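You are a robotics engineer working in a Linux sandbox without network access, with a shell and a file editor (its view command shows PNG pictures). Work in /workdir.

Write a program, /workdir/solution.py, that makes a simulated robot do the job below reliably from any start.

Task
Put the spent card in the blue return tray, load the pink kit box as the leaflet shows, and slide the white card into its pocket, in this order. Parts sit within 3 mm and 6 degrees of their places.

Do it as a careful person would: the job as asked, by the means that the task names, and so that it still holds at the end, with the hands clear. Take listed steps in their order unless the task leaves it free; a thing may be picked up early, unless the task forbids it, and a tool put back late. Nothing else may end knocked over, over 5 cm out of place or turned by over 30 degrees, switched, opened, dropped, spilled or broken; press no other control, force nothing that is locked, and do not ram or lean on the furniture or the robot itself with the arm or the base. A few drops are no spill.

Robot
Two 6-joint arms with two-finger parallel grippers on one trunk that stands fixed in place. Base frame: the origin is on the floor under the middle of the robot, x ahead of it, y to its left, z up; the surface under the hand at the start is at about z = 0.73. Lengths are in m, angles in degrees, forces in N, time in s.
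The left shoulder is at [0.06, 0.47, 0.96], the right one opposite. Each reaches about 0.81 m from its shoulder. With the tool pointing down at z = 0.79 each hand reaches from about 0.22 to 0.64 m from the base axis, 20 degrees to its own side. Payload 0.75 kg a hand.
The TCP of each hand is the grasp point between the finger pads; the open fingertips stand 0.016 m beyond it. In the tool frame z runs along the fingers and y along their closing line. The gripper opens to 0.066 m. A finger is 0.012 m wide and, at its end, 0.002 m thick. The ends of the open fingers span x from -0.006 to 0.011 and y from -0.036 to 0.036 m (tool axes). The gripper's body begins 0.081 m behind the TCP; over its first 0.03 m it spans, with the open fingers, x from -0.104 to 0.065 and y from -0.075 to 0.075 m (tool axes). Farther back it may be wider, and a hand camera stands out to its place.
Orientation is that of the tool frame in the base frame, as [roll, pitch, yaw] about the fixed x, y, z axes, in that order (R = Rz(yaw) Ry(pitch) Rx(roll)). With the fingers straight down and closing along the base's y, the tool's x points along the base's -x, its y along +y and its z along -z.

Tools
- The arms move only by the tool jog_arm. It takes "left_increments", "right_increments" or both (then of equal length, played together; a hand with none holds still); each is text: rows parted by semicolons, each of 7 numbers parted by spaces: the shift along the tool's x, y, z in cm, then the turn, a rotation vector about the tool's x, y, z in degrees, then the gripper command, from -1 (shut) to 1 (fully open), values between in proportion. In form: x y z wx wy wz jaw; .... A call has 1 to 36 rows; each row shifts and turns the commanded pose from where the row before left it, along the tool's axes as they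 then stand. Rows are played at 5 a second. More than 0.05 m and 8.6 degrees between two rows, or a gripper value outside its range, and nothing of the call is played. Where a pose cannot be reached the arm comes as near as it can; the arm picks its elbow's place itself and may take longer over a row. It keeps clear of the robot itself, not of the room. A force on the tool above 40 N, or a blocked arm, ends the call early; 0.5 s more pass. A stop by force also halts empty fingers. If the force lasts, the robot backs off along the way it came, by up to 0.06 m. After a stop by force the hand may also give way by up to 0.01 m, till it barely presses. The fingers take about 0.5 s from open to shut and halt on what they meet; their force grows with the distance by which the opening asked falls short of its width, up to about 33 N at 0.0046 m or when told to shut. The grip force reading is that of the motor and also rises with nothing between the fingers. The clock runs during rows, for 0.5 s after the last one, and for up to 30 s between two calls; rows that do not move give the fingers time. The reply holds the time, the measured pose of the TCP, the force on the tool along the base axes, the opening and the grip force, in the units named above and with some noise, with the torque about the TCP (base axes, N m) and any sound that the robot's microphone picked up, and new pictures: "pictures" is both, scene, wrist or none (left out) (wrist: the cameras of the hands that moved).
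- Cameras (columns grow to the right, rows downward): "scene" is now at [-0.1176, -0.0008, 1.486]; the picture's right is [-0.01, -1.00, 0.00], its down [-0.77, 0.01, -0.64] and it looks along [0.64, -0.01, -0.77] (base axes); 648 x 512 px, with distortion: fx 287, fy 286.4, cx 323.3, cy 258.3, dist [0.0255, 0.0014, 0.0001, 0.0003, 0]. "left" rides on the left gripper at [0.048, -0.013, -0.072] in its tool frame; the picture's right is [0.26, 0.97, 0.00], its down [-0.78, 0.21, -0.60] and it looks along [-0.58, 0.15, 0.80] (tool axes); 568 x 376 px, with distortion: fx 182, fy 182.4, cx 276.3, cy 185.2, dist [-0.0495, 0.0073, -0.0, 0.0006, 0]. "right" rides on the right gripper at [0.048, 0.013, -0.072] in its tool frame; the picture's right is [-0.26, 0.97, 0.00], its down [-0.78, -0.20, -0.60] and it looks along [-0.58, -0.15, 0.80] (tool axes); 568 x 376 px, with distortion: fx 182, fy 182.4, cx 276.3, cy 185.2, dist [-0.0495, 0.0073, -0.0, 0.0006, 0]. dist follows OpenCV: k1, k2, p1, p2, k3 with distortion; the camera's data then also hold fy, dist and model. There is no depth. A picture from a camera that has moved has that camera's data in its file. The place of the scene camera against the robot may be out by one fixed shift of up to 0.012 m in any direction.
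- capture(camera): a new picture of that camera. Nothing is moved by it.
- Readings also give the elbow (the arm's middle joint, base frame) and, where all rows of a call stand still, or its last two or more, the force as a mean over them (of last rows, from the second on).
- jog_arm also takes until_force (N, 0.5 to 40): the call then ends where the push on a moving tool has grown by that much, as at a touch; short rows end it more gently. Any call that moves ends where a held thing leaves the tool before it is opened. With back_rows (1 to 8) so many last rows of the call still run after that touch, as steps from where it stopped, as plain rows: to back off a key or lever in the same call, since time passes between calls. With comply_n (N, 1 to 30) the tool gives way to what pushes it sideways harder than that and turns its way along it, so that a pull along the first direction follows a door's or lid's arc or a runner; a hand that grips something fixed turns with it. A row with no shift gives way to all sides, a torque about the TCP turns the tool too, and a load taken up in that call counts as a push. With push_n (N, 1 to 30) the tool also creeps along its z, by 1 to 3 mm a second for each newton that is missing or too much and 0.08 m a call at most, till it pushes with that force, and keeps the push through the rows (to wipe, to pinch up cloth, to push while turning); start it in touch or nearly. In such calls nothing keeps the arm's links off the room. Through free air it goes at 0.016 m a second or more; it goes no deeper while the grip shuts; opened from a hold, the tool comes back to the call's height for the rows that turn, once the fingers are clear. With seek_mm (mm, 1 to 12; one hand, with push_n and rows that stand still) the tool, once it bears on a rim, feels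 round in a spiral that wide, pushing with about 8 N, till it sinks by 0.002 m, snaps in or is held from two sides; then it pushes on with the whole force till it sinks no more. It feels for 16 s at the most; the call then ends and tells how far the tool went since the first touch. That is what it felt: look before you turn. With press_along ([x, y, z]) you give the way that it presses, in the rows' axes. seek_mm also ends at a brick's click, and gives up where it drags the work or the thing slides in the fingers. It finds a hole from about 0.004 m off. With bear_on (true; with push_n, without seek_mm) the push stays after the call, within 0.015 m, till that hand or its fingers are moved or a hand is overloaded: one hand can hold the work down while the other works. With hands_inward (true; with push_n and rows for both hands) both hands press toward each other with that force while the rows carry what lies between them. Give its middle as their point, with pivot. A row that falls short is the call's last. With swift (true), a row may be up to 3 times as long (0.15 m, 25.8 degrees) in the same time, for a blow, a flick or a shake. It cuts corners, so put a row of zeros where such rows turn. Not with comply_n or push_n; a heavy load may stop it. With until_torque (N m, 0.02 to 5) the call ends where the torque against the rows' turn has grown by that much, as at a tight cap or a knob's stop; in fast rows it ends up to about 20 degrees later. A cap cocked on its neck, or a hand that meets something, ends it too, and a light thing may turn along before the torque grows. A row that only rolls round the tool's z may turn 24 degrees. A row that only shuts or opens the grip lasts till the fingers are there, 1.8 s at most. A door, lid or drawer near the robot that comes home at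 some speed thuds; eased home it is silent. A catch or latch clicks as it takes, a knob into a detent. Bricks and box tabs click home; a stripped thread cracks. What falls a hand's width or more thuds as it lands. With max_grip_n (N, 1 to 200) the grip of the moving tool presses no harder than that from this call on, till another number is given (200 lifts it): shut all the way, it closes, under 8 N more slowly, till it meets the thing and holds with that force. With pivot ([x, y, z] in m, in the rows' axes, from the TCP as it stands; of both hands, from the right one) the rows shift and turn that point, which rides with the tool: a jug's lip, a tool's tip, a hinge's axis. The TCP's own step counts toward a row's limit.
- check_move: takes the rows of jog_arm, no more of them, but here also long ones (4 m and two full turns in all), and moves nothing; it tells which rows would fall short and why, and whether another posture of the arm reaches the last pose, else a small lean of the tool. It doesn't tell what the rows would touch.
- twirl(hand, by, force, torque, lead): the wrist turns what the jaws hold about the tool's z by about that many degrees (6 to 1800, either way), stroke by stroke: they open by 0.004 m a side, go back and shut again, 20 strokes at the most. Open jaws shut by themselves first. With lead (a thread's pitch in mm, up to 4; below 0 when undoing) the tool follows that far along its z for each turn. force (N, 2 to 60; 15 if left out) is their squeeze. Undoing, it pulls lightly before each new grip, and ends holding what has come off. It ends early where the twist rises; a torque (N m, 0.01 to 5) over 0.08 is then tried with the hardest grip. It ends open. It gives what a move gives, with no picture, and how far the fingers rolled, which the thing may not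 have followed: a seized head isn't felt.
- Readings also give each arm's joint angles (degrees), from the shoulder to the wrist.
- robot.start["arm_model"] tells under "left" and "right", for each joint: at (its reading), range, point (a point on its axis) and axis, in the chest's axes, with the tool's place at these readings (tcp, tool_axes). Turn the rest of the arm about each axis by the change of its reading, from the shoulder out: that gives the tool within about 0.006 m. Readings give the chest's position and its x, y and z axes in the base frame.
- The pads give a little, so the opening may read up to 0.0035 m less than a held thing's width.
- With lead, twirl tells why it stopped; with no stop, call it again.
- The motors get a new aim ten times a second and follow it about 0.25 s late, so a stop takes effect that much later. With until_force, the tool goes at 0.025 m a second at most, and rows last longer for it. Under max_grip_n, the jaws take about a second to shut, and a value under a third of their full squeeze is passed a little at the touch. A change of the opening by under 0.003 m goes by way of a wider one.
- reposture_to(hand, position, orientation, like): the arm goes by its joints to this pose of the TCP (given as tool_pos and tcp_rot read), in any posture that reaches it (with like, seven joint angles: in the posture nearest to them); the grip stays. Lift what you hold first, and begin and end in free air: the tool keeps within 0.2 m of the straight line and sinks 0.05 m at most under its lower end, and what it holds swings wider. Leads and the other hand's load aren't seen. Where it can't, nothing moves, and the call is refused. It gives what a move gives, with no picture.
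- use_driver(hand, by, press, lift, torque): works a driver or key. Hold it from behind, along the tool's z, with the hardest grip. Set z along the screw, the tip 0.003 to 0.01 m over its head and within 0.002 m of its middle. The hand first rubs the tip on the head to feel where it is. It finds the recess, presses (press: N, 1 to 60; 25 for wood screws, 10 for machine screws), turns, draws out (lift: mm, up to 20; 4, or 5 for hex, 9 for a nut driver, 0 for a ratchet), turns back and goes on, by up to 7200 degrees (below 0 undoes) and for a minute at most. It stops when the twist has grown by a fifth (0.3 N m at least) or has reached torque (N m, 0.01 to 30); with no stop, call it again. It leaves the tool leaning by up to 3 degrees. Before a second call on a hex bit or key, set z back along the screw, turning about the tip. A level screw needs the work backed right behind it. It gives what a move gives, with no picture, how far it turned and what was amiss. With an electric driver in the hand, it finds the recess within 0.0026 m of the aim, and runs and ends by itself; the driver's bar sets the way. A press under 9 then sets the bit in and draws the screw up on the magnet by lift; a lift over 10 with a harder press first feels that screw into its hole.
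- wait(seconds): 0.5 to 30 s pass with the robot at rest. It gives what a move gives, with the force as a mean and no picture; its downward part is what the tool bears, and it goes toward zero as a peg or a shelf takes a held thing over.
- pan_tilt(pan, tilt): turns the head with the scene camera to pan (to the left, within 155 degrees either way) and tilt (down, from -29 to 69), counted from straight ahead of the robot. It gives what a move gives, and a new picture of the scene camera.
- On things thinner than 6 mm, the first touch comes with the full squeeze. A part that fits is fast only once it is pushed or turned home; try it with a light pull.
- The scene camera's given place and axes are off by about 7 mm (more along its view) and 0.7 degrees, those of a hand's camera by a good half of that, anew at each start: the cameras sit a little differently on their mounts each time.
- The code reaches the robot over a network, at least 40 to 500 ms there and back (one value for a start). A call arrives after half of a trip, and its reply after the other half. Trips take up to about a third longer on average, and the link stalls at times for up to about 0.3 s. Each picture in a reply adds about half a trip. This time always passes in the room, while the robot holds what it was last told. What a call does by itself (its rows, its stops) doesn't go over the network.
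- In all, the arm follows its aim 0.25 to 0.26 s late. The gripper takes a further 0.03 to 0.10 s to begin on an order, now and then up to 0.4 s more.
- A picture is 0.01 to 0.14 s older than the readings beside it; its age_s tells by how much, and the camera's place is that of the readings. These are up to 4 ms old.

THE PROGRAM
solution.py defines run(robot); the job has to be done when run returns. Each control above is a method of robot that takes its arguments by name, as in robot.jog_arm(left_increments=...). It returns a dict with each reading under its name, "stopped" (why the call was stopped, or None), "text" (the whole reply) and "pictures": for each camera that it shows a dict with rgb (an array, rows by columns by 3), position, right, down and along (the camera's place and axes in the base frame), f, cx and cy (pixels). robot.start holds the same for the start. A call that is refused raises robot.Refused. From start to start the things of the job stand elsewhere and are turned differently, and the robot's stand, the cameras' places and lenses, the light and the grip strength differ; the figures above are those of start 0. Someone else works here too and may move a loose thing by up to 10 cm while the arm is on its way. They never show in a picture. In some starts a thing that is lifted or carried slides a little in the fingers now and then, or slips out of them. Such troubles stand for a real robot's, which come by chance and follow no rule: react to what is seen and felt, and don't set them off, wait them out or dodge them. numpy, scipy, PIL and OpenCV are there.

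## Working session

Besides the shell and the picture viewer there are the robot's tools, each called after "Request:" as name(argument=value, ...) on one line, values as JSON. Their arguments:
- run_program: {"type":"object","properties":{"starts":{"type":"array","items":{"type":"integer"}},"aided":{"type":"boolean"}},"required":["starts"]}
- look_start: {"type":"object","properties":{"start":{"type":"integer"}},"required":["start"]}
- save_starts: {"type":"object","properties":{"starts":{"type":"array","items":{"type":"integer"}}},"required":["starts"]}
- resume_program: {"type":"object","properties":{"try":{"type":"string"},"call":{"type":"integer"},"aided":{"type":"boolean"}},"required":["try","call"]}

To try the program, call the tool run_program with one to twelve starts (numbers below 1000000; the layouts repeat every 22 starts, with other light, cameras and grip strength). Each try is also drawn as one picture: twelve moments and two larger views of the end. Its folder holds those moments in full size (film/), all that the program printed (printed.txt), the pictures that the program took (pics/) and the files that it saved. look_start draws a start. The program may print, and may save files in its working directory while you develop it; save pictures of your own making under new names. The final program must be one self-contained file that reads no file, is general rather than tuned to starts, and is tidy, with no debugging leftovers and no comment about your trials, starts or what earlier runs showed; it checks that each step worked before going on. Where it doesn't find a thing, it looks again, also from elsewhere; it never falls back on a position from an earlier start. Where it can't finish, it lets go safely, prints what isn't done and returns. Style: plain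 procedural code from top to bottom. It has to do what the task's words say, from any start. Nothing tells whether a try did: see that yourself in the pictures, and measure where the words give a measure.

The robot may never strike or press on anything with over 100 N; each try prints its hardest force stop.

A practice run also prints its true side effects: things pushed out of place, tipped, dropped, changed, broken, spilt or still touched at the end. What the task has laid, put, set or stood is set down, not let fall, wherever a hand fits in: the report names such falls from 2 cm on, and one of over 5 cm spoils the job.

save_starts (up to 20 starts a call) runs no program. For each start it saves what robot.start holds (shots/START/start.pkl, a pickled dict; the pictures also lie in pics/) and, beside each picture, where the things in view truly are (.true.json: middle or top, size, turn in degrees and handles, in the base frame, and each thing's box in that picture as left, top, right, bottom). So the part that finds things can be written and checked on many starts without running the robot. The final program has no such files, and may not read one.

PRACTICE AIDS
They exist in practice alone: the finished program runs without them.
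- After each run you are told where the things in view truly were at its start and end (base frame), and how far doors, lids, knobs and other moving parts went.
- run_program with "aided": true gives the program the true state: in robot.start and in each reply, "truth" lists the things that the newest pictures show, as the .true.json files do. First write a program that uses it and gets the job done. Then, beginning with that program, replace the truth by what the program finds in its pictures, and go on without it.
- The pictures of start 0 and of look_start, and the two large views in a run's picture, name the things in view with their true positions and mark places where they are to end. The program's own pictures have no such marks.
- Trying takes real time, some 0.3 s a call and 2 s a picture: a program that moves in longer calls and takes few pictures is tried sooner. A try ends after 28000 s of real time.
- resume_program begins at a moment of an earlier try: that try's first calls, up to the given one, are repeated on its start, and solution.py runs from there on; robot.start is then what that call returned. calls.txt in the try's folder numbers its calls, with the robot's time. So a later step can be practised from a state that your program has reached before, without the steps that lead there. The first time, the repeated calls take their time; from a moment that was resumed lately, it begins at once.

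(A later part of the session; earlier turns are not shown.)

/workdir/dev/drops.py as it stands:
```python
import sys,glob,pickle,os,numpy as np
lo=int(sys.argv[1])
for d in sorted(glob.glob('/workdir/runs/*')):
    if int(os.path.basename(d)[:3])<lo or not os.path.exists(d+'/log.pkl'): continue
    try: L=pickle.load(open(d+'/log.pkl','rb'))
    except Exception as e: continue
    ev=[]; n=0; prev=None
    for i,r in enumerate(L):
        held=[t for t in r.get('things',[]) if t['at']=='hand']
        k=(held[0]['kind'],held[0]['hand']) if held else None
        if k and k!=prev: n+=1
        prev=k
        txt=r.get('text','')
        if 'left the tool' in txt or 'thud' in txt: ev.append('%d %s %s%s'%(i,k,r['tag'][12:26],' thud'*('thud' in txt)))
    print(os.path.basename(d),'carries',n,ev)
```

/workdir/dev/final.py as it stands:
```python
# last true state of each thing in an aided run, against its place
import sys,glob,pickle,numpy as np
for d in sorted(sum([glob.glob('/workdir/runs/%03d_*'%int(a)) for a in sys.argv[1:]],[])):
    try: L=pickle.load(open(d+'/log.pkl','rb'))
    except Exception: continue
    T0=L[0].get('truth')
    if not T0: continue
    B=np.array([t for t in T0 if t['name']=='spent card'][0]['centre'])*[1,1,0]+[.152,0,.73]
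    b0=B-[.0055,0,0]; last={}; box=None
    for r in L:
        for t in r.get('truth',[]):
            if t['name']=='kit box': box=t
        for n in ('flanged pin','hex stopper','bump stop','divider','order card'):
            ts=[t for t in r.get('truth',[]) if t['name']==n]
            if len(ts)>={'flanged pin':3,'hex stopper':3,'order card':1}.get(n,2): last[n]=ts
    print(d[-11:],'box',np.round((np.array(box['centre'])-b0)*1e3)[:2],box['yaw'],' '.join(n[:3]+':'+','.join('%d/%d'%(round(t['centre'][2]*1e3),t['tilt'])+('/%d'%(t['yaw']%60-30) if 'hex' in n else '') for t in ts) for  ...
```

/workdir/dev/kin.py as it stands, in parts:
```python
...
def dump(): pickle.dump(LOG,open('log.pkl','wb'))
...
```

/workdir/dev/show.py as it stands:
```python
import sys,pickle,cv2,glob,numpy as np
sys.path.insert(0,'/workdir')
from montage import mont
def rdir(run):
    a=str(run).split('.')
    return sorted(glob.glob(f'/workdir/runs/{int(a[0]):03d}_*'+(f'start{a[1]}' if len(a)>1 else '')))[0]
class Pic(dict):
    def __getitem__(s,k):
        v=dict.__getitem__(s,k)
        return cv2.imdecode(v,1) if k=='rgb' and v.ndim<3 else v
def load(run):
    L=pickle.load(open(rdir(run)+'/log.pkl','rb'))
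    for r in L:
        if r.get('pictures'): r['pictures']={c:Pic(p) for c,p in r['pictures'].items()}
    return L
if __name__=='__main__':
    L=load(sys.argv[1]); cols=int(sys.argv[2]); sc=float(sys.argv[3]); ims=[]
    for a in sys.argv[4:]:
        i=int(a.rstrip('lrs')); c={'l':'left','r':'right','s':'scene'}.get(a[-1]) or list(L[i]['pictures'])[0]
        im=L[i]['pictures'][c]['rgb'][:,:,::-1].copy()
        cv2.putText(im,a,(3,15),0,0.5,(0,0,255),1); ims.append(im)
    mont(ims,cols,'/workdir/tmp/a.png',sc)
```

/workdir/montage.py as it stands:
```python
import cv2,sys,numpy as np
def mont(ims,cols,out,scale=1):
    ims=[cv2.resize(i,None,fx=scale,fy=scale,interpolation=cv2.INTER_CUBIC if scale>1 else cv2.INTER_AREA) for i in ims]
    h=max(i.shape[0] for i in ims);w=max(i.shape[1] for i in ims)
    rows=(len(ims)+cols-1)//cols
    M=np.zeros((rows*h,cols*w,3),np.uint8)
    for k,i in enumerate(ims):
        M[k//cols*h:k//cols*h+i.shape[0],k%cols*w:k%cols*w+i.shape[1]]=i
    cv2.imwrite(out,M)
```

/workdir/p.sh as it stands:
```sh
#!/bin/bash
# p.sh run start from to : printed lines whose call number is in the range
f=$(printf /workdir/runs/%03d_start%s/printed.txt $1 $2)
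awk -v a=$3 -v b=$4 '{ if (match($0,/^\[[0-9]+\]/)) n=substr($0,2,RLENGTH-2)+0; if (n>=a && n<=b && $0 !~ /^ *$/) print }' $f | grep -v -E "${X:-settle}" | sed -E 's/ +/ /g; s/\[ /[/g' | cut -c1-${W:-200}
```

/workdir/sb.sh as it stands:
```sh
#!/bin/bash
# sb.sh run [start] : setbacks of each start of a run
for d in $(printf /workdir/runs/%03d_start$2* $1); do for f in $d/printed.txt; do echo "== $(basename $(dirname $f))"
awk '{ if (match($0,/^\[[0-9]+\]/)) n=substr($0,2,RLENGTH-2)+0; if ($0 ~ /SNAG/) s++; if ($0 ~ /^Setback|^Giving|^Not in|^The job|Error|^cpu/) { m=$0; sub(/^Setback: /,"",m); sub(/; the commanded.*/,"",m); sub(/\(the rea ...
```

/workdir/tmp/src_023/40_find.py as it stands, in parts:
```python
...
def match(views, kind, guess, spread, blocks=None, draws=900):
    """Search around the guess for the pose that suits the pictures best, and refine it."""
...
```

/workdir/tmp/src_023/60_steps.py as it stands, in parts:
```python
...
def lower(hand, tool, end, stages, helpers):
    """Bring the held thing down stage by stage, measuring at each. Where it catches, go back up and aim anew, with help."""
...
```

```bash
cd /workdir && python3 dev/final.py 025 2>&1 | tail -20; ./sb.sh 25 2>&1 | cut -c1-900; python3 dev/drops.py 17
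```

```text
25_start111 box [4. 1.] -90.0 fla:849/0,849/0,849/0 hex:844/0/1,844/0/0,844/0/-1 bum:847/0,847/0 div:852/0,852/0 ord:907/4
25_start116 box [-1. -1.] -90.0 fla:849/0,849/0,849/0 hex:844/0/-1,844/0/1,844/0/1 bum:847/0,847/0 div:852/0,852/0 ord:907/4
25_start118 box [1. 1.] -90.0 fla:849/0,849/0,849/0 hex:844/0/-1,844/0/0,844/0/0 bum:847/0,847/0 div:852/0,852/0 ord:907/3
25_start119 box [3. 3.] -90.0 fla:849/0,849/0,849/0 hex:844/0/-3,844/0/-1,844/0/1 bum:847/0,847/0 div:852/2,852/2 ord:907/4
25_start124 box [0. 0.] -90.0 fla:849/0,849/0,849/0 hex:844/0/-1,844/0/-1,844/0/1 bum:847/0,847/0 div:852/0,852/0 ord:907/5
== 025_start111
325 (5 snags) the bump stop is not where it was. | 406 (5 snags) the divider is not where it was. | 416 the divider is not where it was. | 426 the divider is not where it was. | 436 the divider is not where it was. | 585 The job is done. | 585 cpu 199.483628623 wall 1875.7997646331787 calls 588 pics 267 | 
== 025_start116
116 (1 snags) the pin does not show in the right hand. | 118 the pin does not show in the right hand. | 163 the right arm finds no clear way. | 353 (10 snags) the bump stop does not go in. | 586 (3 snags) The job is done. | 586 cpu 115.519204882 wall 1660.2264559268951 calls 589 pics 280 | 
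== 025_start118
520 (10 snags) The job is done. | 520 cpu 110.16797523700001 wall 1557.4211113452911 calls 523 pics 248 | 
== 025_start119
207 (4 snags) the pin has turned in the fingers. | 278 (1 snags) the stopper is not where it was. | 629 (8 snags) The job is done. | 629 cpu 148.015134485 wall 2054.337394952774 calls 632 pics 291 | 
== 025_start124
124 the pin slid to the edge of the fingers. | 593 (9 snags) the white card does not go in. | 707 (3 snags) The job is done. | 707 cpu 125.586911972 wall 2262.5383455753326 calls 710 pics 335 | 
017_start28 carries 0 []
018_start44 carries 14 []
018_start45 carries 14 []
018_start47 carries 17 []
018_start49 carries 1 ["69 ('spent card', 'right') glide<rise<tak thud"]
018_start50 carries 11 ["158 ('pin', 'right') glide<settle<l", "374 ('stopper', 'right') travel<hover<p thud", '375 None d<follow<trave thud']
018_start53 carries 22 ["445 ('bump stop', 'right') travel<hover<p"]
018_start57 carries 14 []
018_start60 carries 15 []
018_start62 carries 18 ["261 ('stopper', 'right') glide<rise<tak"]
018_start63 carries 21 []
019_start45 carries 0 []
020_start44 carries 0 []
020_start63 carries 0 []
021_start66 carries 19 ["96 ('pin', 'right') travel<hover<p", "254 ('stopper', 'right') travel<hover<p", "409 ('stopper', 'right') tempt<take_sto"]
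021_start68 carries 15 ["246 ('stopper', 'right') travel<hover<p"]
021_start69 carries 19 ["216 ('stopper', 'left') travel<hover<p", "456 ('bump stop', 'right') travel<hover<p"]
021_start71 carries 16 []
021_start74 carries 13 []
021_start76 carries 16 ["192 ('stopper', 'left') travel<hover<p"]
021_start79 carries 1 []
021_start82 carries 15 []
021_start84 carries 17 []
021_start85 carries 6 []
022_start84 carries 0 []
023_start101 carries 15 []
023_start106 carries 17 []
023_start107 carries 16 []
023_start90 carries 16 []
023_start91 carries 15 []
023_start98 carries 16 []
025_start111 carries 14 []
025_start116 carries 13 []
025_start118 carries 13 []
025_start119 carries 15 []
025_start124 carries 15 []
```

```bash
cd /workdir && X="settle|steer|part\?" W=175 ./p.sh 25 124 495 710 | sed 's/locate white card/loc/; s/ lag .*//' | head -150
```

```text
[497] loc (-152.7 -1.4 144.5 | yaw -90.0 lean 3.7) moved [0.06 -0.32 1.29 -0.08 0.07 0.12] 101 0.97 0.73 (162, 0.98) w 0.1
[497] SNAG [-1.79 -1.39 5. -1.64 -1.39 3.98]
[498] stage 1 [0.95 0.13 0.61 1.07 0.13 0.31] [-1.2, 3.3, -5.2] el 49
[501] loc (-155.2 0.0 190.2 | yaw -89.8 lean 4.1) moved [-0.42 1.12 -0.4 0.71 0.45 0.23] 194 0.81 0.70 (183, 0.98) w 0.1
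[504] stage 2 [-2.85 -2.06 -2.42 -2.23 -2.06 -2.09] [-12.8, 14.2, -3.0] el 48
[507] loc (-154.3 -1.9 178.3 | yaw -90.3 lean 1.1) moved [0.34 -1.19 -1.35 -1.56 -0.28 -0.09] 200 0.85 0.75 (177, 0.98) w 0.2
[512] stage 3 [-2.6 -1.26 -0.47 -1.91 -1.26 0.19] [-4.8, 0.6, 3.8] el 52
[515] loc (-154.6 -1.4 167.4 | yaw -90.1 lean 1.9) moved [0.06 -1.98 -0.26 -1.4 -0.21 0.11] 185 0.82 0.74 (162, 0.98) w 0.1
[517] stage 4 [-0.33 -1.49 3.3 0.36 -1.49 1.62] [-6.4, -1.4, 13.6] el 59
[520] loc (-151.2 -1.2 145.5 | yaw -90.1 lean 3.7) moved [-0.16 0.21 3.03 0.06 0.34 0.08] 107 0.94 0.70 (159, 0.99) w 1.2
[520] SNAG [-0.31 -1.16 5.8 -0.01 -1.16 5.3 ]
[521] stage 1 [1.69 0.52 -5.66 1.32 0.52 -4.69] [-3.5, 1.3, -5.4] el 52
[524] loc (-155.1 0.6 183.1 | yaw -89.9 lean 4.3) moved [-0.37 1.26 -1.81 1.17 0.54 0.01] 196 0.82 0.67 (183, 0.99) w 0.0
[529] stage 2 [3.64 -1.71 11.64 2.82 -1.73 8.63] [-11.2, 10.7, 10.9] el 50
[532] loc (-144.8 -1.3 189.0 | yaw -89.7 lean 4.8) moved [-0.07 2.24 -3.32 1.04 0.04 0.08] 186 0.78 0.72 (180, 0.98) w 0.0
[532] SNAG [4.83 -1.31 8.41 3.65 -1.33 5.53]
[534] stage 1 [3.18 6.68 -4.62 0.2 6.64 -2.49] [3.0, -3.7, 6.2] el 51
[537] loc (-155.7 5.4 189.0 | yaw -88.9 lean 3.5) moved [1. 0.54 2.56 0.73 -1.17 0.4 ] 192 0.84 0.71 (185, 0.98) w 0.0
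[541] stage 2 [-3.16 -0.82 -1.18 -2.95 -0.83 0.54] [-7.3, 7.1, -0.9] el 48
[544] loc (-154.6 -1.1 182.3 | yaw -90.3 lean 3.2) moved [0.45 -1.04 0.73 -0.71 -0.34 -0.26] 197 0.82 0.69 (178, 0.97) w 0.0
[549] stage 3 [-2.32 0.74 2.22 -1.37 0.74 2.42] [-10.0, 8.2, 0.5] el 51
[552] loc (-155.5 -2.5 174.4 | yaw -90.5 lean 3.6) moved [3.09 -3.16 4.26 -1.94 -3.3 -0.15] 190 0.90 0.73 (164, 0.97) w 0.2
[552] SNAG [-4.98 -2.33 12.34 -3.01 -2.68 0.43]
[554] stage 1 [-0.82 0.97 1.21 -1.21 0.96 1.56] [-7.1, 10.2, -3.5] el 45
[557] loc (-156.3 1.0 192.0 | yaw -90.3 lean 5.2) moved [0.02 2.72 0.52 2.46 -0.08 -0.3 ] 189 0.85 0.64 (180, 0.97) w 0.3
[560] stage 2 [-4.01 -0.41 -4.82 -2.81 -0.43 -2.14] [-10.3, 10.5, -3.1] el 41
[563] loc (-154.3 -0.1 177.2 | yaw -90.7 lean 2.5) moved [-0.22 -0.84 -1.29 -1.02 -0.01 -0.43] 194 0.83 0.72 (163, 0.98) w 0.4
[567] stage 3 [-5.51 -0.84 0.06 -3.55 -0.85 0.5 ] [8.5, -14.5, 2.5] el 46
[570] loc (-155.0 -1.3 168.7 | yaw -90.8 lean 3.5) moved [0.26 0.14 0.43 0.42 -0.3 -0.15] 182 0.85 0.72 (159, 0.99) w 0.1
[572] stage 4 [-2.66 -0.77 2.66 -1.05 -0.78 1.86] [-4.8, -1.9, 8.2] el 50
[575] loc (-152.8 -0.9 144.2 | yaw -90.3 lean 3.7) moved [0.6 -0.02 1.93 0.4 -0.35 0.1 ] 98 0.97 0.72 (155, 0.98) w 0.3
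[575] SNAG [-2.38 -2.42 5.3 -1.29 -2.43 3.16]
[576] stage 1 [1.45 -2.49 1.89 1.55 -2.49 0.46] [-10.8, 13.1, -5.8] el 39
[579] loc (-155.2 -2.4 190.1 | yaw -90.4 lean 4.0) moved [-0.49 0.78 -1.11 0.72 0.22 -0.37] 189 0.81 0.72 (178, 0.97) w 0.1
[582] stage 2 [-4.25 -3.65 1.28 -1.9 -3.66 0.35] [-11.2, 11.7, -3.1] el 37
[585] loc (-153.7 -3.4 181.9 | yaw -90.9 lean 2.2) moved [-0.11 -0.42 -0.86 -0.5 0.01 -0.24] 195 0.83 0.74 (172, 0.98) w 0.2
[590] stage 3 [6.68 -0.13 25.55 5.29 -0.22 19.71] [-8.2, 12.9, 14.2] el 41
[593] loc (-141.5 0.3 189.2 | yaw -88.4 lean 6.0) moved [-0.78 2.78 -1.56 1.68 0.76 1.14] 184 0.80 0.74 (177, 0.98) w 0.1
[593] SNAG [11.54 1.81 22.95 5.51 1.7 19.54]
Setback: the white card does not go in.
[594] SETBACK 1106.7
[594] truth [([-145, -2, 210], -88.0, 6)]
[597] loc (-140.4 -1.6 210.0 | yaw -88.0 lean 6.8) moved [-0.77 0.8 -2.74 0.57 1.09 0.37] 100 0.86 0.58 (126, 0.95) w 0.0
[597] PLAN white card (-140.4 -1.6 210.0 | yaw -88.0 lean 6.8) -2.8 left carry [-59.18 0.61 57.68] (-154.7 55.8 205.5 | yaw 90.3 lean 176.2) -> goal (-152.0 0.0 140.0 | yaw 90
[603] loc (-151.7 0.8 217.6 | yaw -90.9 lean 1.8) moved [0.33 -2.92 4.01 -1.53 -0.87 -1.12] 166 0.91 0.75 (181, 0.96) w 0.0
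[604] stage 0 [3.31 1.99 -0.8 2.29 1.99 -0.56] [12.0, -12.8, 4.0] el 39
[607] loc (-155.3 2.2 194.8 | yaw -90.1 lean 3.2) moved [-0.42 0.04 -2.44 0.12 0.46 -0.4 ] 190 0.85 0.77 (187, 0.99) w 0.0
[609] stage 1 [0.19 -1.55 -0.31 0.33 -1.55 0.38] [-6.4, 9.1, -3.1] el 39
[612] loc (-156.8 -1.7 191.6 | yaw -89.7 lean 2.6) moved [0.18 0.78 1.47 -0.12 -0.81 0.39] 193 0.83 0.71 (183, 0.98) w 0.0
[616] stage 2 [-2.78 -0.58 -0.28 -1.53 -0.59 0.67] [-10.3, 13.5, -4.5] el 40
[619] loc (-153.6 -0.1 181.5 | yaw -91.1 lean 2.8) moved [-0.14 -0.96 -0.65 -0.69 0.31 -0.75] 200 0.82 0.71 (174, 0.99) w 0.1
[623] stage 3 [-4.17 -1.42 1.41 -1.08 -1.44 1.81] [8.9, -13.3, 3.0] el 43
[626] loc (-154.1 -1.4 170.1 | yaw -91.2 lean 2.2) moved [0.03 -0.92 0.61 -0.62 0.18 -0.4 ] 197 0.80 0.72 (163, 0.99) w 0.2
[628] stage 4 [-2.91 -1.17 2.87 0.11 -1.19 1.51] [3.2, -8.4, 13.9] el 52
[631] loc (-152.8 -1.6 143.0 | yaw -90.7 lean 3.8) moved [0.7 -0.09 0.84 0.26 -0.4 0.2 ] 95 0.91 0.72 (159, 0.99) w 0.4
[631] SNAG [-3.08 -1.59 4.49 -0.56 -1.62 1.61]
[632] stage 1 [0.3 -1.14 -2.34 2.58 -1.15 -2.38] [-7.8, 9.4, -3.6] el 42
[635] loc (-155.5 -0.9 188.1 | yaw -90.5 lean 3.9) moved [-0.63 0.8 0.46 0.3 0.42 0.08] 197 0.83 0.68 (179, 0.99) w 0.2
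[638] stage 2 [-3.34 -0.78 -1.98 -1.28 -0.79 -0.84] [-12.1, 11.3, -3.3] el 42
[641] loc (-153.9 -0.7 179.6 | yaw -91.2 lean 1.9) moved [0.16 -1.51 -0.86 -1.15 -0.4 -0.68] 203 0.81 0.70 (169, 0.98) w 0.3
[646] stage 3 [-3.71 1.09 -7.29 -1.07 1.02 -2.21] [-7.4, 5.3, 0.3] el 41
[649] loc (-153.4 1.4 161.3 | yaw -91.2 lean 2.7) moved [-0.36 -0.85 -1.91 0.27 0.77 -0.41] 189 0.76 0.71 (163, 0.98) w 0.2
[650] stage 4 [-4.75 -0.18 0.98 -0.61 -0.23 0.99] [4.8, -13.2, 3.0] el 52
[653] loc (-154.4 -1.5 144.2 | yaw -90.9 lean 3.4) moved [1.24 -0.04 3.18 0.17 -1.28 0.24] 93 0.91 0.69 (160, 0.99) w 0.2
[653] SNAG [-5.08 -1.48 6.55 -1.74 -1.56 1.79]
[654] stage 1 [2.04 0.43 -1.8 3.73 0.42 -1.19] [-12.4, 12.9, -6.1] el 40
[657] loc (-154.0 1.5 187.7 | yaw -91.1 lean 3.7) moved [-0.96 0.19 -0.8 0.55 0.62 -0.66] 199 0.84 0.70 (181, 0.99) w 0.2
[662] stage 2 [-1.42 -2.6 1.49 0.46 -2.61 0.97] [-0.7, -4.6, 5.4] el 40
[665] loc (-153.3 -2.4 181.3 | yaw -91.1 lean 2.4) moved [-0.12 -2.29 -1.74 -0.79 0.52 -0.63] 203 0.78 0.72 (175, 0.98) w 0.5
[670] stage 3 [-3.49 0.06 2.01 1.21 0.01 2.26] [-14.0, 10.6, 2.8] el 45
[673] loc (-154.2 -2.2 175.7 | yaw -91.0 lean 2.6) moved [2.42 -2.26 5.73 -2.77 -2.66 0.3 ] 201 0.83 0.78 (163, 0.98) w 1.0
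[673] SNAG [-7.54 -2.07 12.5 -3.82 -2.32 2.95]
[674] stage 1 [-3.12 0.05 -3.46 1.12 0. -1.82] [-3.5, 1.7, -5.0] el 43
[677] loc (-154.5 -0.5 187.2 | yaw -91.2 lean 5.9) moved [0.24 3.64 -0.38 2.79 -0.84 0.04] 202 0.80 0.68 (167, 0.99) w 0.2
[682] stage 2 [-4.87 -0.81 -1.39 -1.12 -0.84 -1.23] [-4.5, 0.4, 2.1] el 39
[685] loc (-153.4 -0.4 178.8 | yaw -91.2 lean 3.2) moved [-0.38 0.24 -1.89 -0.38 -0.06 -0.21] 204 0.84 0.69 (163, 0.99) w 0.3
[690] stage 3 [-5.26 -0.04 -1.12 -1.18 -0.08 -0.54] [-1.6, -3.7, 3.6] el 41
[693] loc (-154.7 -0.2 166.6 | yaw -90.9 lean 2.8) moved [0.09 0.31 -0.5 -0.16 -0.15 0.17] 190 0.85 0.71 (165, 0.99) w 0.3
[695] stage 4 [-5.48 0.13 1.4 -1.13 0.09 1.07] [-3.5, -1.5, 5.4] el 47
[698] loc (-153.0 -0.5 143.0 | yaw -90.9 lean 3.2) moved [0.49 0.18 1.68 0.08 -0.34 0.33] 97 0.89 0.67 (161, 0.99) w 0.4
[702] seat white card 2 [('(0.3 -0.6 2.6 | yaw -0.5 lean 1.0)', '0.75'), ('(0.9 -1.1 4.0 | yaw -0.8 lean 1.5)', '0.75'), ('(1.2 -1.6 5.4 | yaw -1.0 lean 1.7)', '0.76')]
[707] seat white card 4 [('(0.7 -0.6 1.2 | yaw -0.6 lean 1.3)', '0.74'), ('(0.8 -0.6 1.4 | yaw -0.7 lean 1.4)', '0.74'), ('(0.9 -0.7 1.5 | yaw -0.7 lean 1.5)', '0.74')]
[707] truth [([-154, -1, 140], -90.0, 5)]
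The job is done.
cpu 125.586911972 wall 2262.5383455753326 calls 710 pics 335
```

```bash
cd /workdir && cat > dev/ins.py <<'EOF'
"""measured vs true pose of the held thing at each look inside lower()"""
import sys,glob,pickle,os,re; sys.path.insert(0,'/workdir/dev')
from off import *
NAME={'pin':'flanged pin','stopper':'hex stopper','white card':'order card'}
def rows(d):
    L=pickle.load(open(d+'/log.pkl','rb')); txt=open(d+'/printed.txt').read().splitlines()
    T0=L[0].get('truth'); 
    if not T0: return
    c=[t for t in T0 if t['name']=='spent card'][0]; B=np.array(c['centre'])*[1,1,0]+[.152,0,.73]
    stage=None; out=[]
    for ln in txt:
        m=re.match(r'\[(\d+)\]\s+(\w+) (.*)',ln)
        if not m: continue
        i=int(m[1])
        if m[2]=='PLAN': stage=None; togoal='-> goal' in ln; plan_i=i
        if m[2]=='stage': stage=int(m[3].split()[0]); force=re.findall(r'\[([^\]]*)\]',m[3])[1]
        if m[2]=='SNAG' and out: out[-1]['snag']=True
        if m[2]=='locate' and stage is not None and togoal and ' w ' in ln:
            k=re.match(r'([a-z ]+) \(([-\d. ]+) \| yaw ([-\d.]+) lean ([-\d.]+)',m[3]); kind=k[1]; p=np.array(k[2].split(),float)
            tr=[t for j in range(i,i-3,-1) for t in L[j].get('truth',[]) ]
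            cand=[t for t in tr if t['name']==NAME.get(kind,kind)]
            if not cand: continue
            P=[(np.r_[t['centre'][:2],t['foot_top_z'][0]]-B)*1e3 for t in cand]; j=int(np.argmin([np.linalg.norm(x-p) for x in P]))
            box=[t for t in tr if t['name']=='kit box']
            out.append(dict(run=os.path.basename(d),i=i,plan=plan_i,kind=kind,stage=stage,p=p,yaw=float(k[3]),lean=float(k[4]),true=P[j],t=cand[j],force=force,snag=False,box=(np.array(box[0]['centre'])+[.0055,0,0]-B)[:2]*1e3 if box else None))
            stage=None
    return out
if __name__=='__main__':
    R=[]
    for d in sorted(glob.glob('/workdir/runs/*')):
        if int(os.path.basename(d)[:3])>=int(sys.argv[1]) and os.path.exists(d+'/log.pkl'): R+=rows(d) or []
    pickle.dump(R,open('/workdir/tmp/ins.pkl','wb')); print(len(R),R[0]['t'])
EOF
export OPENBLAS_NUM_THREADS=1; python3 dev/ins.py 21 && python3 - <<'EOF'
import pickle,numpy as np
np.set_printoptions(suppress=True,precision=1,linewidth=200)
R=pickle.load(open('/workdir/tmp/ins.pkl','rb'))
for r in R:
    if r['kind']=='white card' and r['p'][2]<160: print(r['run'],r['i'],r['stage'],r['p'],r['true'],r['t']['tilt'],r['force'],'SNAG'*r['snag'])
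EOF
```

```text
1097 {'name': 'flanged pin', 'centre': [0.64, 0.112, 0.864], 'size': [0.03, 0.03, 0.05], 'yaw': -2.0, 'tilt': 1, 'foot_top_z': [0.839, 0.89]}
021_start66 703 4 [-151.5   -1.5  143.1] [-151.    0.  140.] 3 -6.6, 3.5, 6.2 
021_start68 518 4 [-152.7   -0.4  140.5] [-154.    0.  140.] 4 5.6, -9.4, 0.7 
021_start71 563 4 [-154.     0.5  140.7] [-154.   -1.  140.] 3 8.8, -12.7, 2.6 
021_start74 487 4 [-153.4    1.5  144.1] [-153.    3.  145.] 4 -3.5, 0.2, 1.5 
021_start76 519 4 [-151.6    0.8  150.1] [-153.   -1.  149.] 3 -6.3, 7.7, -0.7 
021_start82 548 4 [-152.2    1.   142.2] [-151.   -2.  140.] 2 -2.6, -1.4, 7.5 
021_start84 762 3 [-152.2    1.   154.3] [-153.   -2.  144.] 6 2.0, -7.2, 3.2 
021_start84 766 4 [-152.1   -0.2  139.1] [-154.   -1.  140.] 4 6.6, -10.1, 4.4 
023_start101 557 4 [-153.3   -1.3  155.9] [-153.   -1.  155.] 4 -3.8, 0.9, 4.2 
023_start106 519 4 [-152.5    0.7  141.4] [-154.    1.  140.] 3 -4.3, -0.5, 5.1 
023_start107 640 4 [-154.3   -1.6  153.8] [-151.    0.  150.] 2 -9.7, 8.7, 0.0 
023_start90 611 4 [-151.5    0.3  151.7] [-152.    0.  150.] 3 -7.3, 3.5, 0.6 
023_start91 546 4 [-151.4   -1.9  153.5] [-152.   -1.  154.] 3 4.4, -10.5, 2.8 
023_start98 597 4 [-151.3    0.2  151.8] [-153.    2.  151.] 4 -1.4, 0.7, 1.7 
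025_start111 581 4 [-152.9   -0.4  152.7] [-149.    1.  150.] 2 4.0, -9.2, 1.5 
025_start116 582 4 [-152.4   -0.3  152.9] [-155.   -3.  152.] 3 5.9, -12.2, 1.8 
025_start118 516 4 [-151.7    0.4  151.3] [-153.   -1.  150.] 3 -6.9, 7.2, -1.6 
025_start119 625 4 [-151.8    0.3  141.6] [-151.    1.  141.] 4 4.1, -7.5, 2.8 
025_start124 497 4 [-152.7   -1.4  144.5] [-153.   -1.  140.] 2 0.4, -4.0, 15.8 SNAG
025_start124 520 4 [-151.2   -1.2  145.5] [-152.   -1.  140.] 1 -6.4, -1.4, 13.6 SNAG
025_start124 575 4 [-152.8   -0.9  144.2] [-153.    0.  140.] 3 -4.8, -1.9, 8.2 SNAG
025_start124 631 4 [-152.8   -1.6  143. ] [-154.   -1.  140.] 4 3.2, -8.4, 13.9 SNAG
025_start124 653 4 [-154.4   -1.5  144.2] [-154.   -1.  140.] 4 4.8, -13.2, 3.0 SNAG
025_start124 698 4 [-153.    -0.5  143. ] [-154.   -1.  140.] 4 -3.5, -1.5, 5.4 
```

```bash
cd /workdir && python3 - <<'EOF'
import pickle,numpy as np
np.set_printoptions(suppress=True,precision=1,linewidth=200)
R=pickle.load(open('/workdir/tmp/ins.pkl','rb'))
for kind in ('pin','stopper','bump stop','divider','white card'):
    for st in range(5):
        Q=[r for r in R if r['kind']==kind and r['stage']==st]
        if not Q: continue
        E=np.array([r['p']-r['true']+np.r_[r['box'],0] for r in Q if r['box'] is not None])
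        print(kind,st,'n',len(Q),'snags',sum(r['snag'] for r in Q),'err med',np.median(E,0),'mad',1.48*np.median(abs(E-np.median(E,0)),0),'z>3:',(abs(E[:,2])>3).sum())
for kind in ('pin','bump stop','divider','white card'):
  print(kind)
  for r in R:
    if r['kind']==kind and r['snag'] and r['run']>'023' and not (kind=='white card' and r['stage']==4): print(' ',r['run'],r['i'],r['stage'],r['p'],r['true'],r['t']['tilt'],r['force'])
EOF
```

```text
pin 0 n 93 snags 0 err med [ 0.2 -0.3  1.3] mad [1.3 0.9 1. ] z>3: 4
pin 1 n 93 snags 31 err med [-0.3 -0.3  0.9] mad [1.3 1.  1. ] z>3: 6
stopper 0 n 129 snags 0 err med [-0.3 -0.4  1.2] mad [0.9 0.7 0.7] z>3: 4
stopper 1 n 128 snags 69 err med [-0.5 -0.5  0.9] mad [0.9 0.7 0.7] z>3: 3
bump stop 0 n 124 snags 0 err med [ 0.4 -0.3  1.5] mad [1.  0.7 1.7] z>3: 43
bump stop 1 n 124 snags 86 err med [ 0.5 -0.5  1.3] mad [1.2 0.9 1.9] z>3: 45
divider 0 n 37 snags 0 err med [ 0.6 -0.1  1.7] mad [0.6 1.3 0.9] z>3: 4
divider 1 n 38 snags 0 err med [ 0.5 -0.2  1.7] mad [1.1 1.2 0.8] z>3: 2
divider 2 n 38 snags 1 err med [0.6 0.  1.7] mad [0.8 1.1 1. ] z>3: 5
divider 3 n 43 snags 0 err med [ 1.  -0.6  0.2] mad [0.6 1.  1.9] z>3: 5
divider 4 n 43 snags 7 err med [0.7 0.  0.3] mad [0.9 1.8 2.1] z>3: 4
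white card 0 n 20 snags 0 err med [1.9 0.6 0.7] mad [1.  1.3 2. ] z>3: 2
white card 1 n 49 snags 0 err med [1.6 0.7 1.3] mad [1.5 1.  2.1] z>3: 12
white card 2 n 49 snags 9 err med [1.5 0.9 1.6] mad [1.  0.9 1.8] z>3: 12
white card 3 n 40 snags 17 err med [1.  0.3 3.3] mad [1.6 1.5 3.1] z>3: 22
white card 4 n 23 snags 5 err med [1.7 0.5 1.4] mad [1.3 1.3 1.9] z>3: 6
pin
  023_start101 188 1 [ -1.9 111.7 106.8] [  2. 109. 105.] 0 2.0, -1.8, 12.7
  023_start101 202 1 [  0.8 109.1 104.7] [  2. 110. 104.] 1 2.4, -1.1, 12.0
  023_start101 209 1 [  0.8 109.3 104.4] [  2. 110. 103.] 1 -14.8, 9.1, 6.4
  023_start91 125 1 [ 71.3 109.  105.1] [ 72. 109. 103.] 3 -11.9, 6.5, 9.4
  023_start98 142 1 [  2.  110.9 102.3] [  0. 111. 103.] 3 -4.8, -6.4, 10.6
  023_start98 156 1 [  1.1 110.4 102.6] [  1. 112. 103.] 2 -11.2, -14.1, 11.0
  023_start98 205 1 [-70.2 109.8 102.5] [-69. 112. 103.] 2 -4.3, 5.8, 15.2
  025_start111 106 1 [ 70.8 110.4 103.3] [ 71. 108. 102.] 5 -11.6, 7.6, 11.3
  025_start111 114 1 [ 71.2 109.3 104.5] [ 73. 107. 103.] 4 -4.1, -0.7, 12.0
  025_start111 123 1 [ 71.4 109.7 104.9] [ 75. 107. 103.] 6 -12.3, 5.8, 12.7
  025_start111 171 1 [  1.2 109.2 105.2] [  6. 108. 104.] 1 -17.7, 11.7, 18.1
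  025_start116 102 1 [ 71.9 110.6 106.6] [ 71. 107. 105.] 2 -0.7, -0.3, 10.5
  025_start116 175 1 [-69.4 111.  105.4] [-70. 110. 104.] 2 -8.0, -10.5, 12.1
  025_start118 144 1 [-69.7 110.8 104.8] [-68. 112. 104.] 3 -4.1, -3.5, 7.9
  025_start118 158 1 [-70.2 111.2 105.2] [-68. 113. 103.] 6 1.3, 1.7, 8.0
  025_start118 165 1 [-66.2 112.1 106.8] [-65. 114. 106.] 3 -7.4, -11.4, 4.8
  025_start119 125 1 [ 70.3 109.4 105.1] [ 72. 110. 104.] 1 -14.2, 7.9, 14.0
  025_start119 139 1 [ 71.6 108.5 104.6] [ 74. 108. 104.] 0 -16.1, 8.6, 14.9
  025_start119 148 1 [ 72.2 108.6 105.2] [ 77. 107. 104.] 2 -17.3, 9.3, 15.4
  025_start119 194 1 [  9.  110.8 105.1] [  5. 109. 100.] 14 2.1, 1.1, 12.2
  025_start119 219 1 [  3.2 107.1 106.3] [  5. 108. 105.] 1 -2.8, 5.5, 15.2
bump stop
  023_start106 346 1 [ -41.7 -111.1  104.9] [ -39. -109.  103.] 2 -10.4, -8.6, 10.8
  023_start90 305 1 [  41.2 -107.9  103.9] [  44. -106.  103.] 1 -14.5, -7.8, 11.2
  023_start90 342 1 [ -38.9 -109.4  103.2] [ -36. -107.  103.] 0 -18.1, -12.2, 14.1
  023_start90 354 1 [ -39.6 -109.6  104.1] [ -36. -107.  103.] 1 -14.0, -8.2, 14.6
  023_start90 361 1 [ -39.1 -110.1  103.9] [ -35. -108.  103.] 1 -4.2, -1.9, 25.2
  023_start91 338 1 [  41.9 -108.4  103. ] [  42. -109.  102.] 2 -15.1, -13.5, 11.3
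  023_start98 316 1 [  45.7 -110.2  104.4] [  45. -108.  104.] 3 -13.4, -9.8, 17.1
  023_start98 329 1 [  42.  -108.7  104.4] [  43. -106.  104.] 2 -8.3, -5.9, 17.2
  023_start98 338 1 [  41.5 -108.5  103.8] [  43. -106.  104.] 2 -12.7, -8.5, 13.7
  023_start98 345 1 [  36.  -109.3  105.2] [  43. -105.  103.] 2 -17.1, -12.6, 13.6
  023_start98 353 1 [  36.3 -109.6  104.7] [  43. -105.  103.] 2 -6.7, -4.5, 18.0
  023_start98 400 1 [ -36.  -107.6  104.9] [ -34. -105.  105.] 1 -2.2, -3.4, 23.9
  023_start98 412 1 [ -38.7 -108.9  104.9] [ -36. -106.  105.] 0 -12.9, -9.8, 17.8
  023_start98 419 1 [ -38.3 -109.9  104.6] [ -36. -106.  104.] 1 -6.0, -3.9, 25.9
  025_start111 305 1 [  40.1 -107.9  103.2] [  43. -110.  102.] 3 0.2, 2.6, 15.3
  025_start111 353 1 [ -37.8 -108.8  104. ] [ -35. -109.  105.] 1 -12.9, -12.2, 14.9
  025_start111 365 1 [ -39.2 -109.4  104.1] [ -36. -108.  104.] 2 -3.0, -4.8, 21.0
  025_start111 372 1 [ -38.2 -109.1  104.7] [ -35. -108.  104.] 1 -9.4, -9.2, 18.3
  025_start111 379 1 [ -41.1 -109.5  103.7] [ -37. -108.  103.] 2 -15.6, -15.3, 14.5
  025_start111 386 1 [ -39.1 -108.8  103.9] [ -36. -108.  104.] 1 -17.3, -16.3, 15.8
  025_start116 310 1 [  36.7 -111.1  105.1] [  41. -111.  104.] 1 -17.3, -10.2, 12.9
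  025_start116 322 1 [  41.9 -109.1  103.7] [  41. -110.  104.] 0 -17.0, -9.6, 13.0
  025_start116 329 1 [  41.7 -109.2  103.4] [  41. -110.  104.] 0 -12.6, -5.6, 14.8
  025_start116 337 1 [  40.8 -108.5  103.6] [  41. -110.  103.] 1 -6.3, -4.8, 14.9
  025_start116 344 1 [  43.2 -106.3  104.6] [  42. -108.  104.] 2 9.7, 5.9, 19.1
  025_start116 353 1 [  41.4 -110.4  102.3] [  41. -111.  103.] 1 -11.4, -6.5, 10.8
  025_start116 364 1 [  40.4 -110.6  102.7] [  40. -110.  103.] 1 -16.0, -10.6, 13.0
  025_start116 376 1 [  41.7 -109.4  104.1] [  42. -110.  104.] 0 -9.0, -4.6, 17.2
  025_start116 384 1 [  41.7 -109.5  103.3] [  42. -110.  104.] 1 2.2, 1.8, 20.9
  025_start119 430 1 [  42.5 -109.6  100.9] [  44. -107.  101.] 3 1.5, 4.1, 13.7
divider
  023_start91 407 2 [ -0.  -59.3 162.6] [  0. -60. 158.] 1 7.6, -13.9, 2.0
  023_start91 426 4 [  0.6 -58.4 104. ] [  2. -58. 106.] 3 -7.8, 10.4, 9.9
  025_start118 455 4 [  2.2  55.7 104.8] [  2.  55. 106.] 1 -4.2, 8.7, 9.1
  025_start119 566 4 [ 1.6 53.  94.1] [ 8. 55. 95.] 2 -2.6, 3.8, 0.5
  025_start124 382 4 [  1.2 -55.6  95.9] [  0. -54.  96.] 1 -4.3, -4.7, 0.0
white card
  023_start101 534 2 [-149.7   -0.9  188. ] [-151.   -1.  187.] 5 2.5, -5.0, 13.4
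  023_start106 495 3 [-152.7   -1.9  172.9] [-154.   -1.  171.] 3 -5.3, 0.9, 3.8
  023_start107 589 3 [-153.9   -2.2  172.6] [-151.    1.  165.] 3 -7.4, 5.0, 4.9
  023_start107 607 3 [-152.    -0.7  173.6] [-150.    0.  168.] 2 -17.9, 15.9, 1.5
  023_start107 619 2 [-151.2   -2.8  190.2] [-149.    1.  187.] 3 -8.6, 6.0, 9.8
  023_start91 524 3 [-151.4   -0.6  169.5] [-150.    1.  162.] 4 -6.7, 10.6, 4.4
  025_start124 532 2 [-144.8   -1.3  189. ] [-146.   -1.  187.] 6 -11.2, 10.7, 10.9
  025_start124 552 3 [-155.5   -2.5  174.4] [-153.    0.  166.] 4 -10.0, 8.2, 0.5
  025_start124 593 3 [-141.5    0.3  189.2] [-144.    1.  187.] 7 -8.2, 12.9, 14.2
  025_start124 673 3 [-154.2   -2.2  175.7] [-152.   -1.  167.] 2 -14.0, 10.6, 2.8
```

```bash
cd /workdir && ls runs/024_start119/pics/*.png | sed 's/.*\///; s/.png//' | tr '\n' ' ' | cut -c1-2600; echo; awk '{printf "%s:%s:%s ",$1,int($2),substr($4,1,1)}' runs/024_start119/calls.txt | cut -c600-4000; cat montage.py | head -20
```

```text
000_left 000_right 000_scene 001_right 002_left 009_scene 012_right 014_right 017_right 019_right 022_right 024_right 029_left 031_left 034_left 036_left 039_left 041_left 044_scene 046_left 049_left 052_scene 055_right 057_right 060_scene 062_right 065_right 067_right 070_right 072_right 075_right 078_right 080_right 084_right 085_scene 087_right 088_right 089_scene 091_right 092_scene 103_right 106_right 108_right 113_right 116_right 118_right 122_right 129_left 131_left 135_left 140_scene 142_left 144_left 149_right 151_right 154_right 156_right 160_left 162_left 167_left 169_left 172_left 176_left 179_left 183_right 185_right 189_right 192_right 195_right 198_right 204_left 206_left 211_left 213_left 215_left 220_left 224_right 225_left 226_right 228_left 229_right 231_left 233_left 235_left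 242_left 245_right 246_left 247_right 249_left 250_right 254_left 255_right 257_left 258_right 262_left 263_right 266_left 267_right 270_left 271_right 273_left 274_right 278_left 279_right 281_left 282_right 285_left 286_right 289_left 292_left 295_left 299_left 302_right 303_left 304_right 306_left 307_right 309_left 311_left 313_left 318_left 321_right 322_left 323_right 325_left 329_left 334_left 346_left 354_scene 356_left 359_right 361_right 364_right 366_right 368_right 370_right 372_scene 374_left 376_left 378_left 380_left 382_left 386_right 388_right 390_right 392_right 394_right 396_right 398_right 400_right 404_left 406_left 409_right 411_right 415_right 419_right 421_right 425_right 430_left 432_left 436_left 438_left 440_left 446_left 449_left 451_scene 453_left 455_left 457_left 459_left 461_left 464_scene 466_left 468_left 470_left 472_left 474_left 477_scene 479_left 481_left 483_left 485_left 487_left 490_scene 492_left 494_left 496_left 498_left 500_left 502_left 504_left 

8:c 74:179:c 75:182:j 76:183:j 77:185:j 78:186:j 79:188:j 80:190:j 81:192:j 82:195:j 83:200:j 84:200:c 85:207:j 86:208:c 87:209:j 88:210:c 89:212:j 90:213:j 91:215:j 92:217:j 93:217:c 94:227:j 95:227:c 96:230:j 97:230:c 98:232:j 99:233:j 100:234:j 101:235:c 102:237:j 103:239:j 104:246:j 105:253:j 106:253:c 107:255:j 108:255:c 109:258:j 110:259:j 111:261:j 112:261:c 113:265:j 114:266:r 115:273:j 116:273:c 117:279:j 118:279:c 119:281:j 120:282:c 121:287:j 122:288:r 123:294:j 124:294:c 125:296:j 126:297:c 127:330:j 128:330:c 129:334:j 130:334:c 131:342:j 132:347:j 133:348:c 134:350:j 135:350:c 136:353:j 137:354:j 138:355:j 139:357:j 140:357:c 141:362:j 142:362:c 143:364:j 144:365:j 145:366:c 146:367:j 147:369:j 148:369:c 149:371:j 150:374:j 151:374:c 152:383:j 153:390:j 154:390:c 155:392:j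 156:392:c 157:395:j 158:396:j 159:398:j 160:398:c 161:409:j 162:410:j 163:410:c 164:413:j 165:413:c 166:415:j 167:416:j 168:417:c 169:419:j 170:421:j 171:429:j 172:435:j 173:436:c 174:437:j 175:438:c 176:440:j 177:441:j 178:443:j 179:444:j 180:445:c 181:449:j 182:450:c 183:452:j 184:452:c 185:454:j 186:455:j 187:457:j 188:458:j 189:458:c 190:460:j 191:466:j 192:467:c 193:467:c 194:468:c 195:470:j 196:470:c 197:471:c 198:472:j 199:473:c 200:476:j 201:477:c 202:479:j 203:479:c 204:481:j 205:482:j 206:484:j 207:485:j 208:487:j 209:487:c 210:489:j 211:493:j 212:493:c 213:494:c 214:494:c 215:497:j 216:497:c 217:497:c 218:499:j 219:501:j 220:502:j 221:502:c 222:503:c 223:505:j 224:505:c 225:506:c 226:507:j 227:509:j 228:510:j 229:511:c 230:511:c 231:513:j 232:513:c 233:514:c 234:516:j 235:518:j 236:518:c 237:518:c 238:520:j 239:521:c 240:521:c 241:523:j 242:525:j 243:526:j 244:527:c 245:527:c 246:529:j 247:529:c 248:530:c 249:532:j 250:533:j 251:534:c 252:534:c 253:536:j 254:537:j 255:538:c 256:541:j 257:541:c 258:544:j 259:545:j 260:546:c 261:547:j 262:549:j 263:550:j 264:551:c 265:553:j 266:557:j 267:557:c 268:558:c 269:558:c 270:561:j 271:561:c 272:561:c 273:563:j 274:563:c 275:567:j 276:567:c 277:570:j 278:570:c 279:572:j 280:573:j 281:575:j 282:575:c 283:577:j 284:578:j 285:579:c 286:579:c 287:580:c 288:581:j 289:582:c 290:592:j 291:593:j 292:594:j 293:594:c 294:596:j 295:597:j 296:598:c 297:599:j 298:600:j 299:602:j 300:603:j 301:604:j 302:604:c 303:606:j 304:609:j 305:617:j 306:618:j 307:619:r 308:625:j 309:625:c 310:631:j 311:631:c 312:637:j 313:643:j 314:643:c 315:646:j 316:646:c 317:677:j 318:677:c 319:683:j 320:683:c 321:688:j 322:689:c 323:693:j 324:693:c 325:700:j 326:701:c 327:706:j 328:707:c 329:709:j 330:709:c 331:714:j 332:714:c 333:722:j 334:722:c 335:729:j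 336:730:c 337:734:j 338:739:j 339:740:c 340:742:j 341:743:c 342:747:j 343:748:c 344:753:j 345:753:c 346:756:j 347:756:c 348:762:j 349:762:c 350:767:j 351:767:c 352:771:j 353:771:c 354:805:j 355:809:j 356:809:c 357:813:j 358:813:c 359:823:j 360:829:j 361:829:c 362:831:j 363:831:c 364:833:j 365:835:j 366:836:j 367:837:c 368:847:j 369:848:j 370:848:c 371:851:j 372:851:c 373:853:j 374:854:j 375:855:j 376:856:c 377:858:j 378:860:j 379:867:j 380:873:j 381:873:c 382:875:j 383:876:c 384:878:j 385:880:j 386:881:j 387:882:c 388:885:j 389:885:c 390:888:j 391:888:c 392:890:j 393:891:j 394:893:j 395:894:j 396:894:c 397:896:j 398:899:j 399:899:c 400:935:j 401:935:c 402:940:j 403:940:c 404:944:j 405:944:c 406:950:j 407:951:c 408:974:j 409:974:c 410:978:j 411:978:c 412:1012:j 413:1013:c 414:1017:j 415:1017:c
import cv2,sys,numpy as np
def mont(ims,cols,out,scale=1):
    ims=[cv2.resize(i,None,fx=scale,fy=scale,interpolation=cv2.INTER_CUBIC if scale>1 else cv2.INTER_AREA) for i in ims]
    h=max(i.shape[0] for i in ims);w=max(i.shape[1] for i in ims)
    rows=(len(ims)+cols-1)//cols
    M=np.zeros((rows*h,cols*w,3),np.uint8)
    for k,i in enumerate(ims):
        M[k//cols*h:k//cols*h+i.shape[0],k%cols*w:k%cols*w+i.shape[1]]=i
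    cv2.imwrite(out,M)
```

```bash
cd /workdir && cat > dev/pm.py <<'EOF'
import sys,cv2; sys.path.insert(0,'/workdir')
from montage import mont
d=sys.argv[1]; cols=int(sys.argv[2]); sc=float(sys.argv[3]); ims=[]
for n in sys.argv[4:]:
    im=cv2.imread(f'/workdir/runs/{d}/pics/{n}.png'); cv2.putText(im,n,(5,22),0,.8,(0,255,0),2); ims.append(im[:376,:568])
mont(ims,cols,'/workdir/tmp/a.png',sc)
EOF
python3 dev/pm.py 024_start119 4 0.62 135_left 156_right 162_left 172_left 179_left 185_right 198_right 206_left 215_left 220_left 235_left 246_left 258_right 292_left 299_left 313_left 329_left 346_left 380_left 440_left
```

```text
(no output)
```

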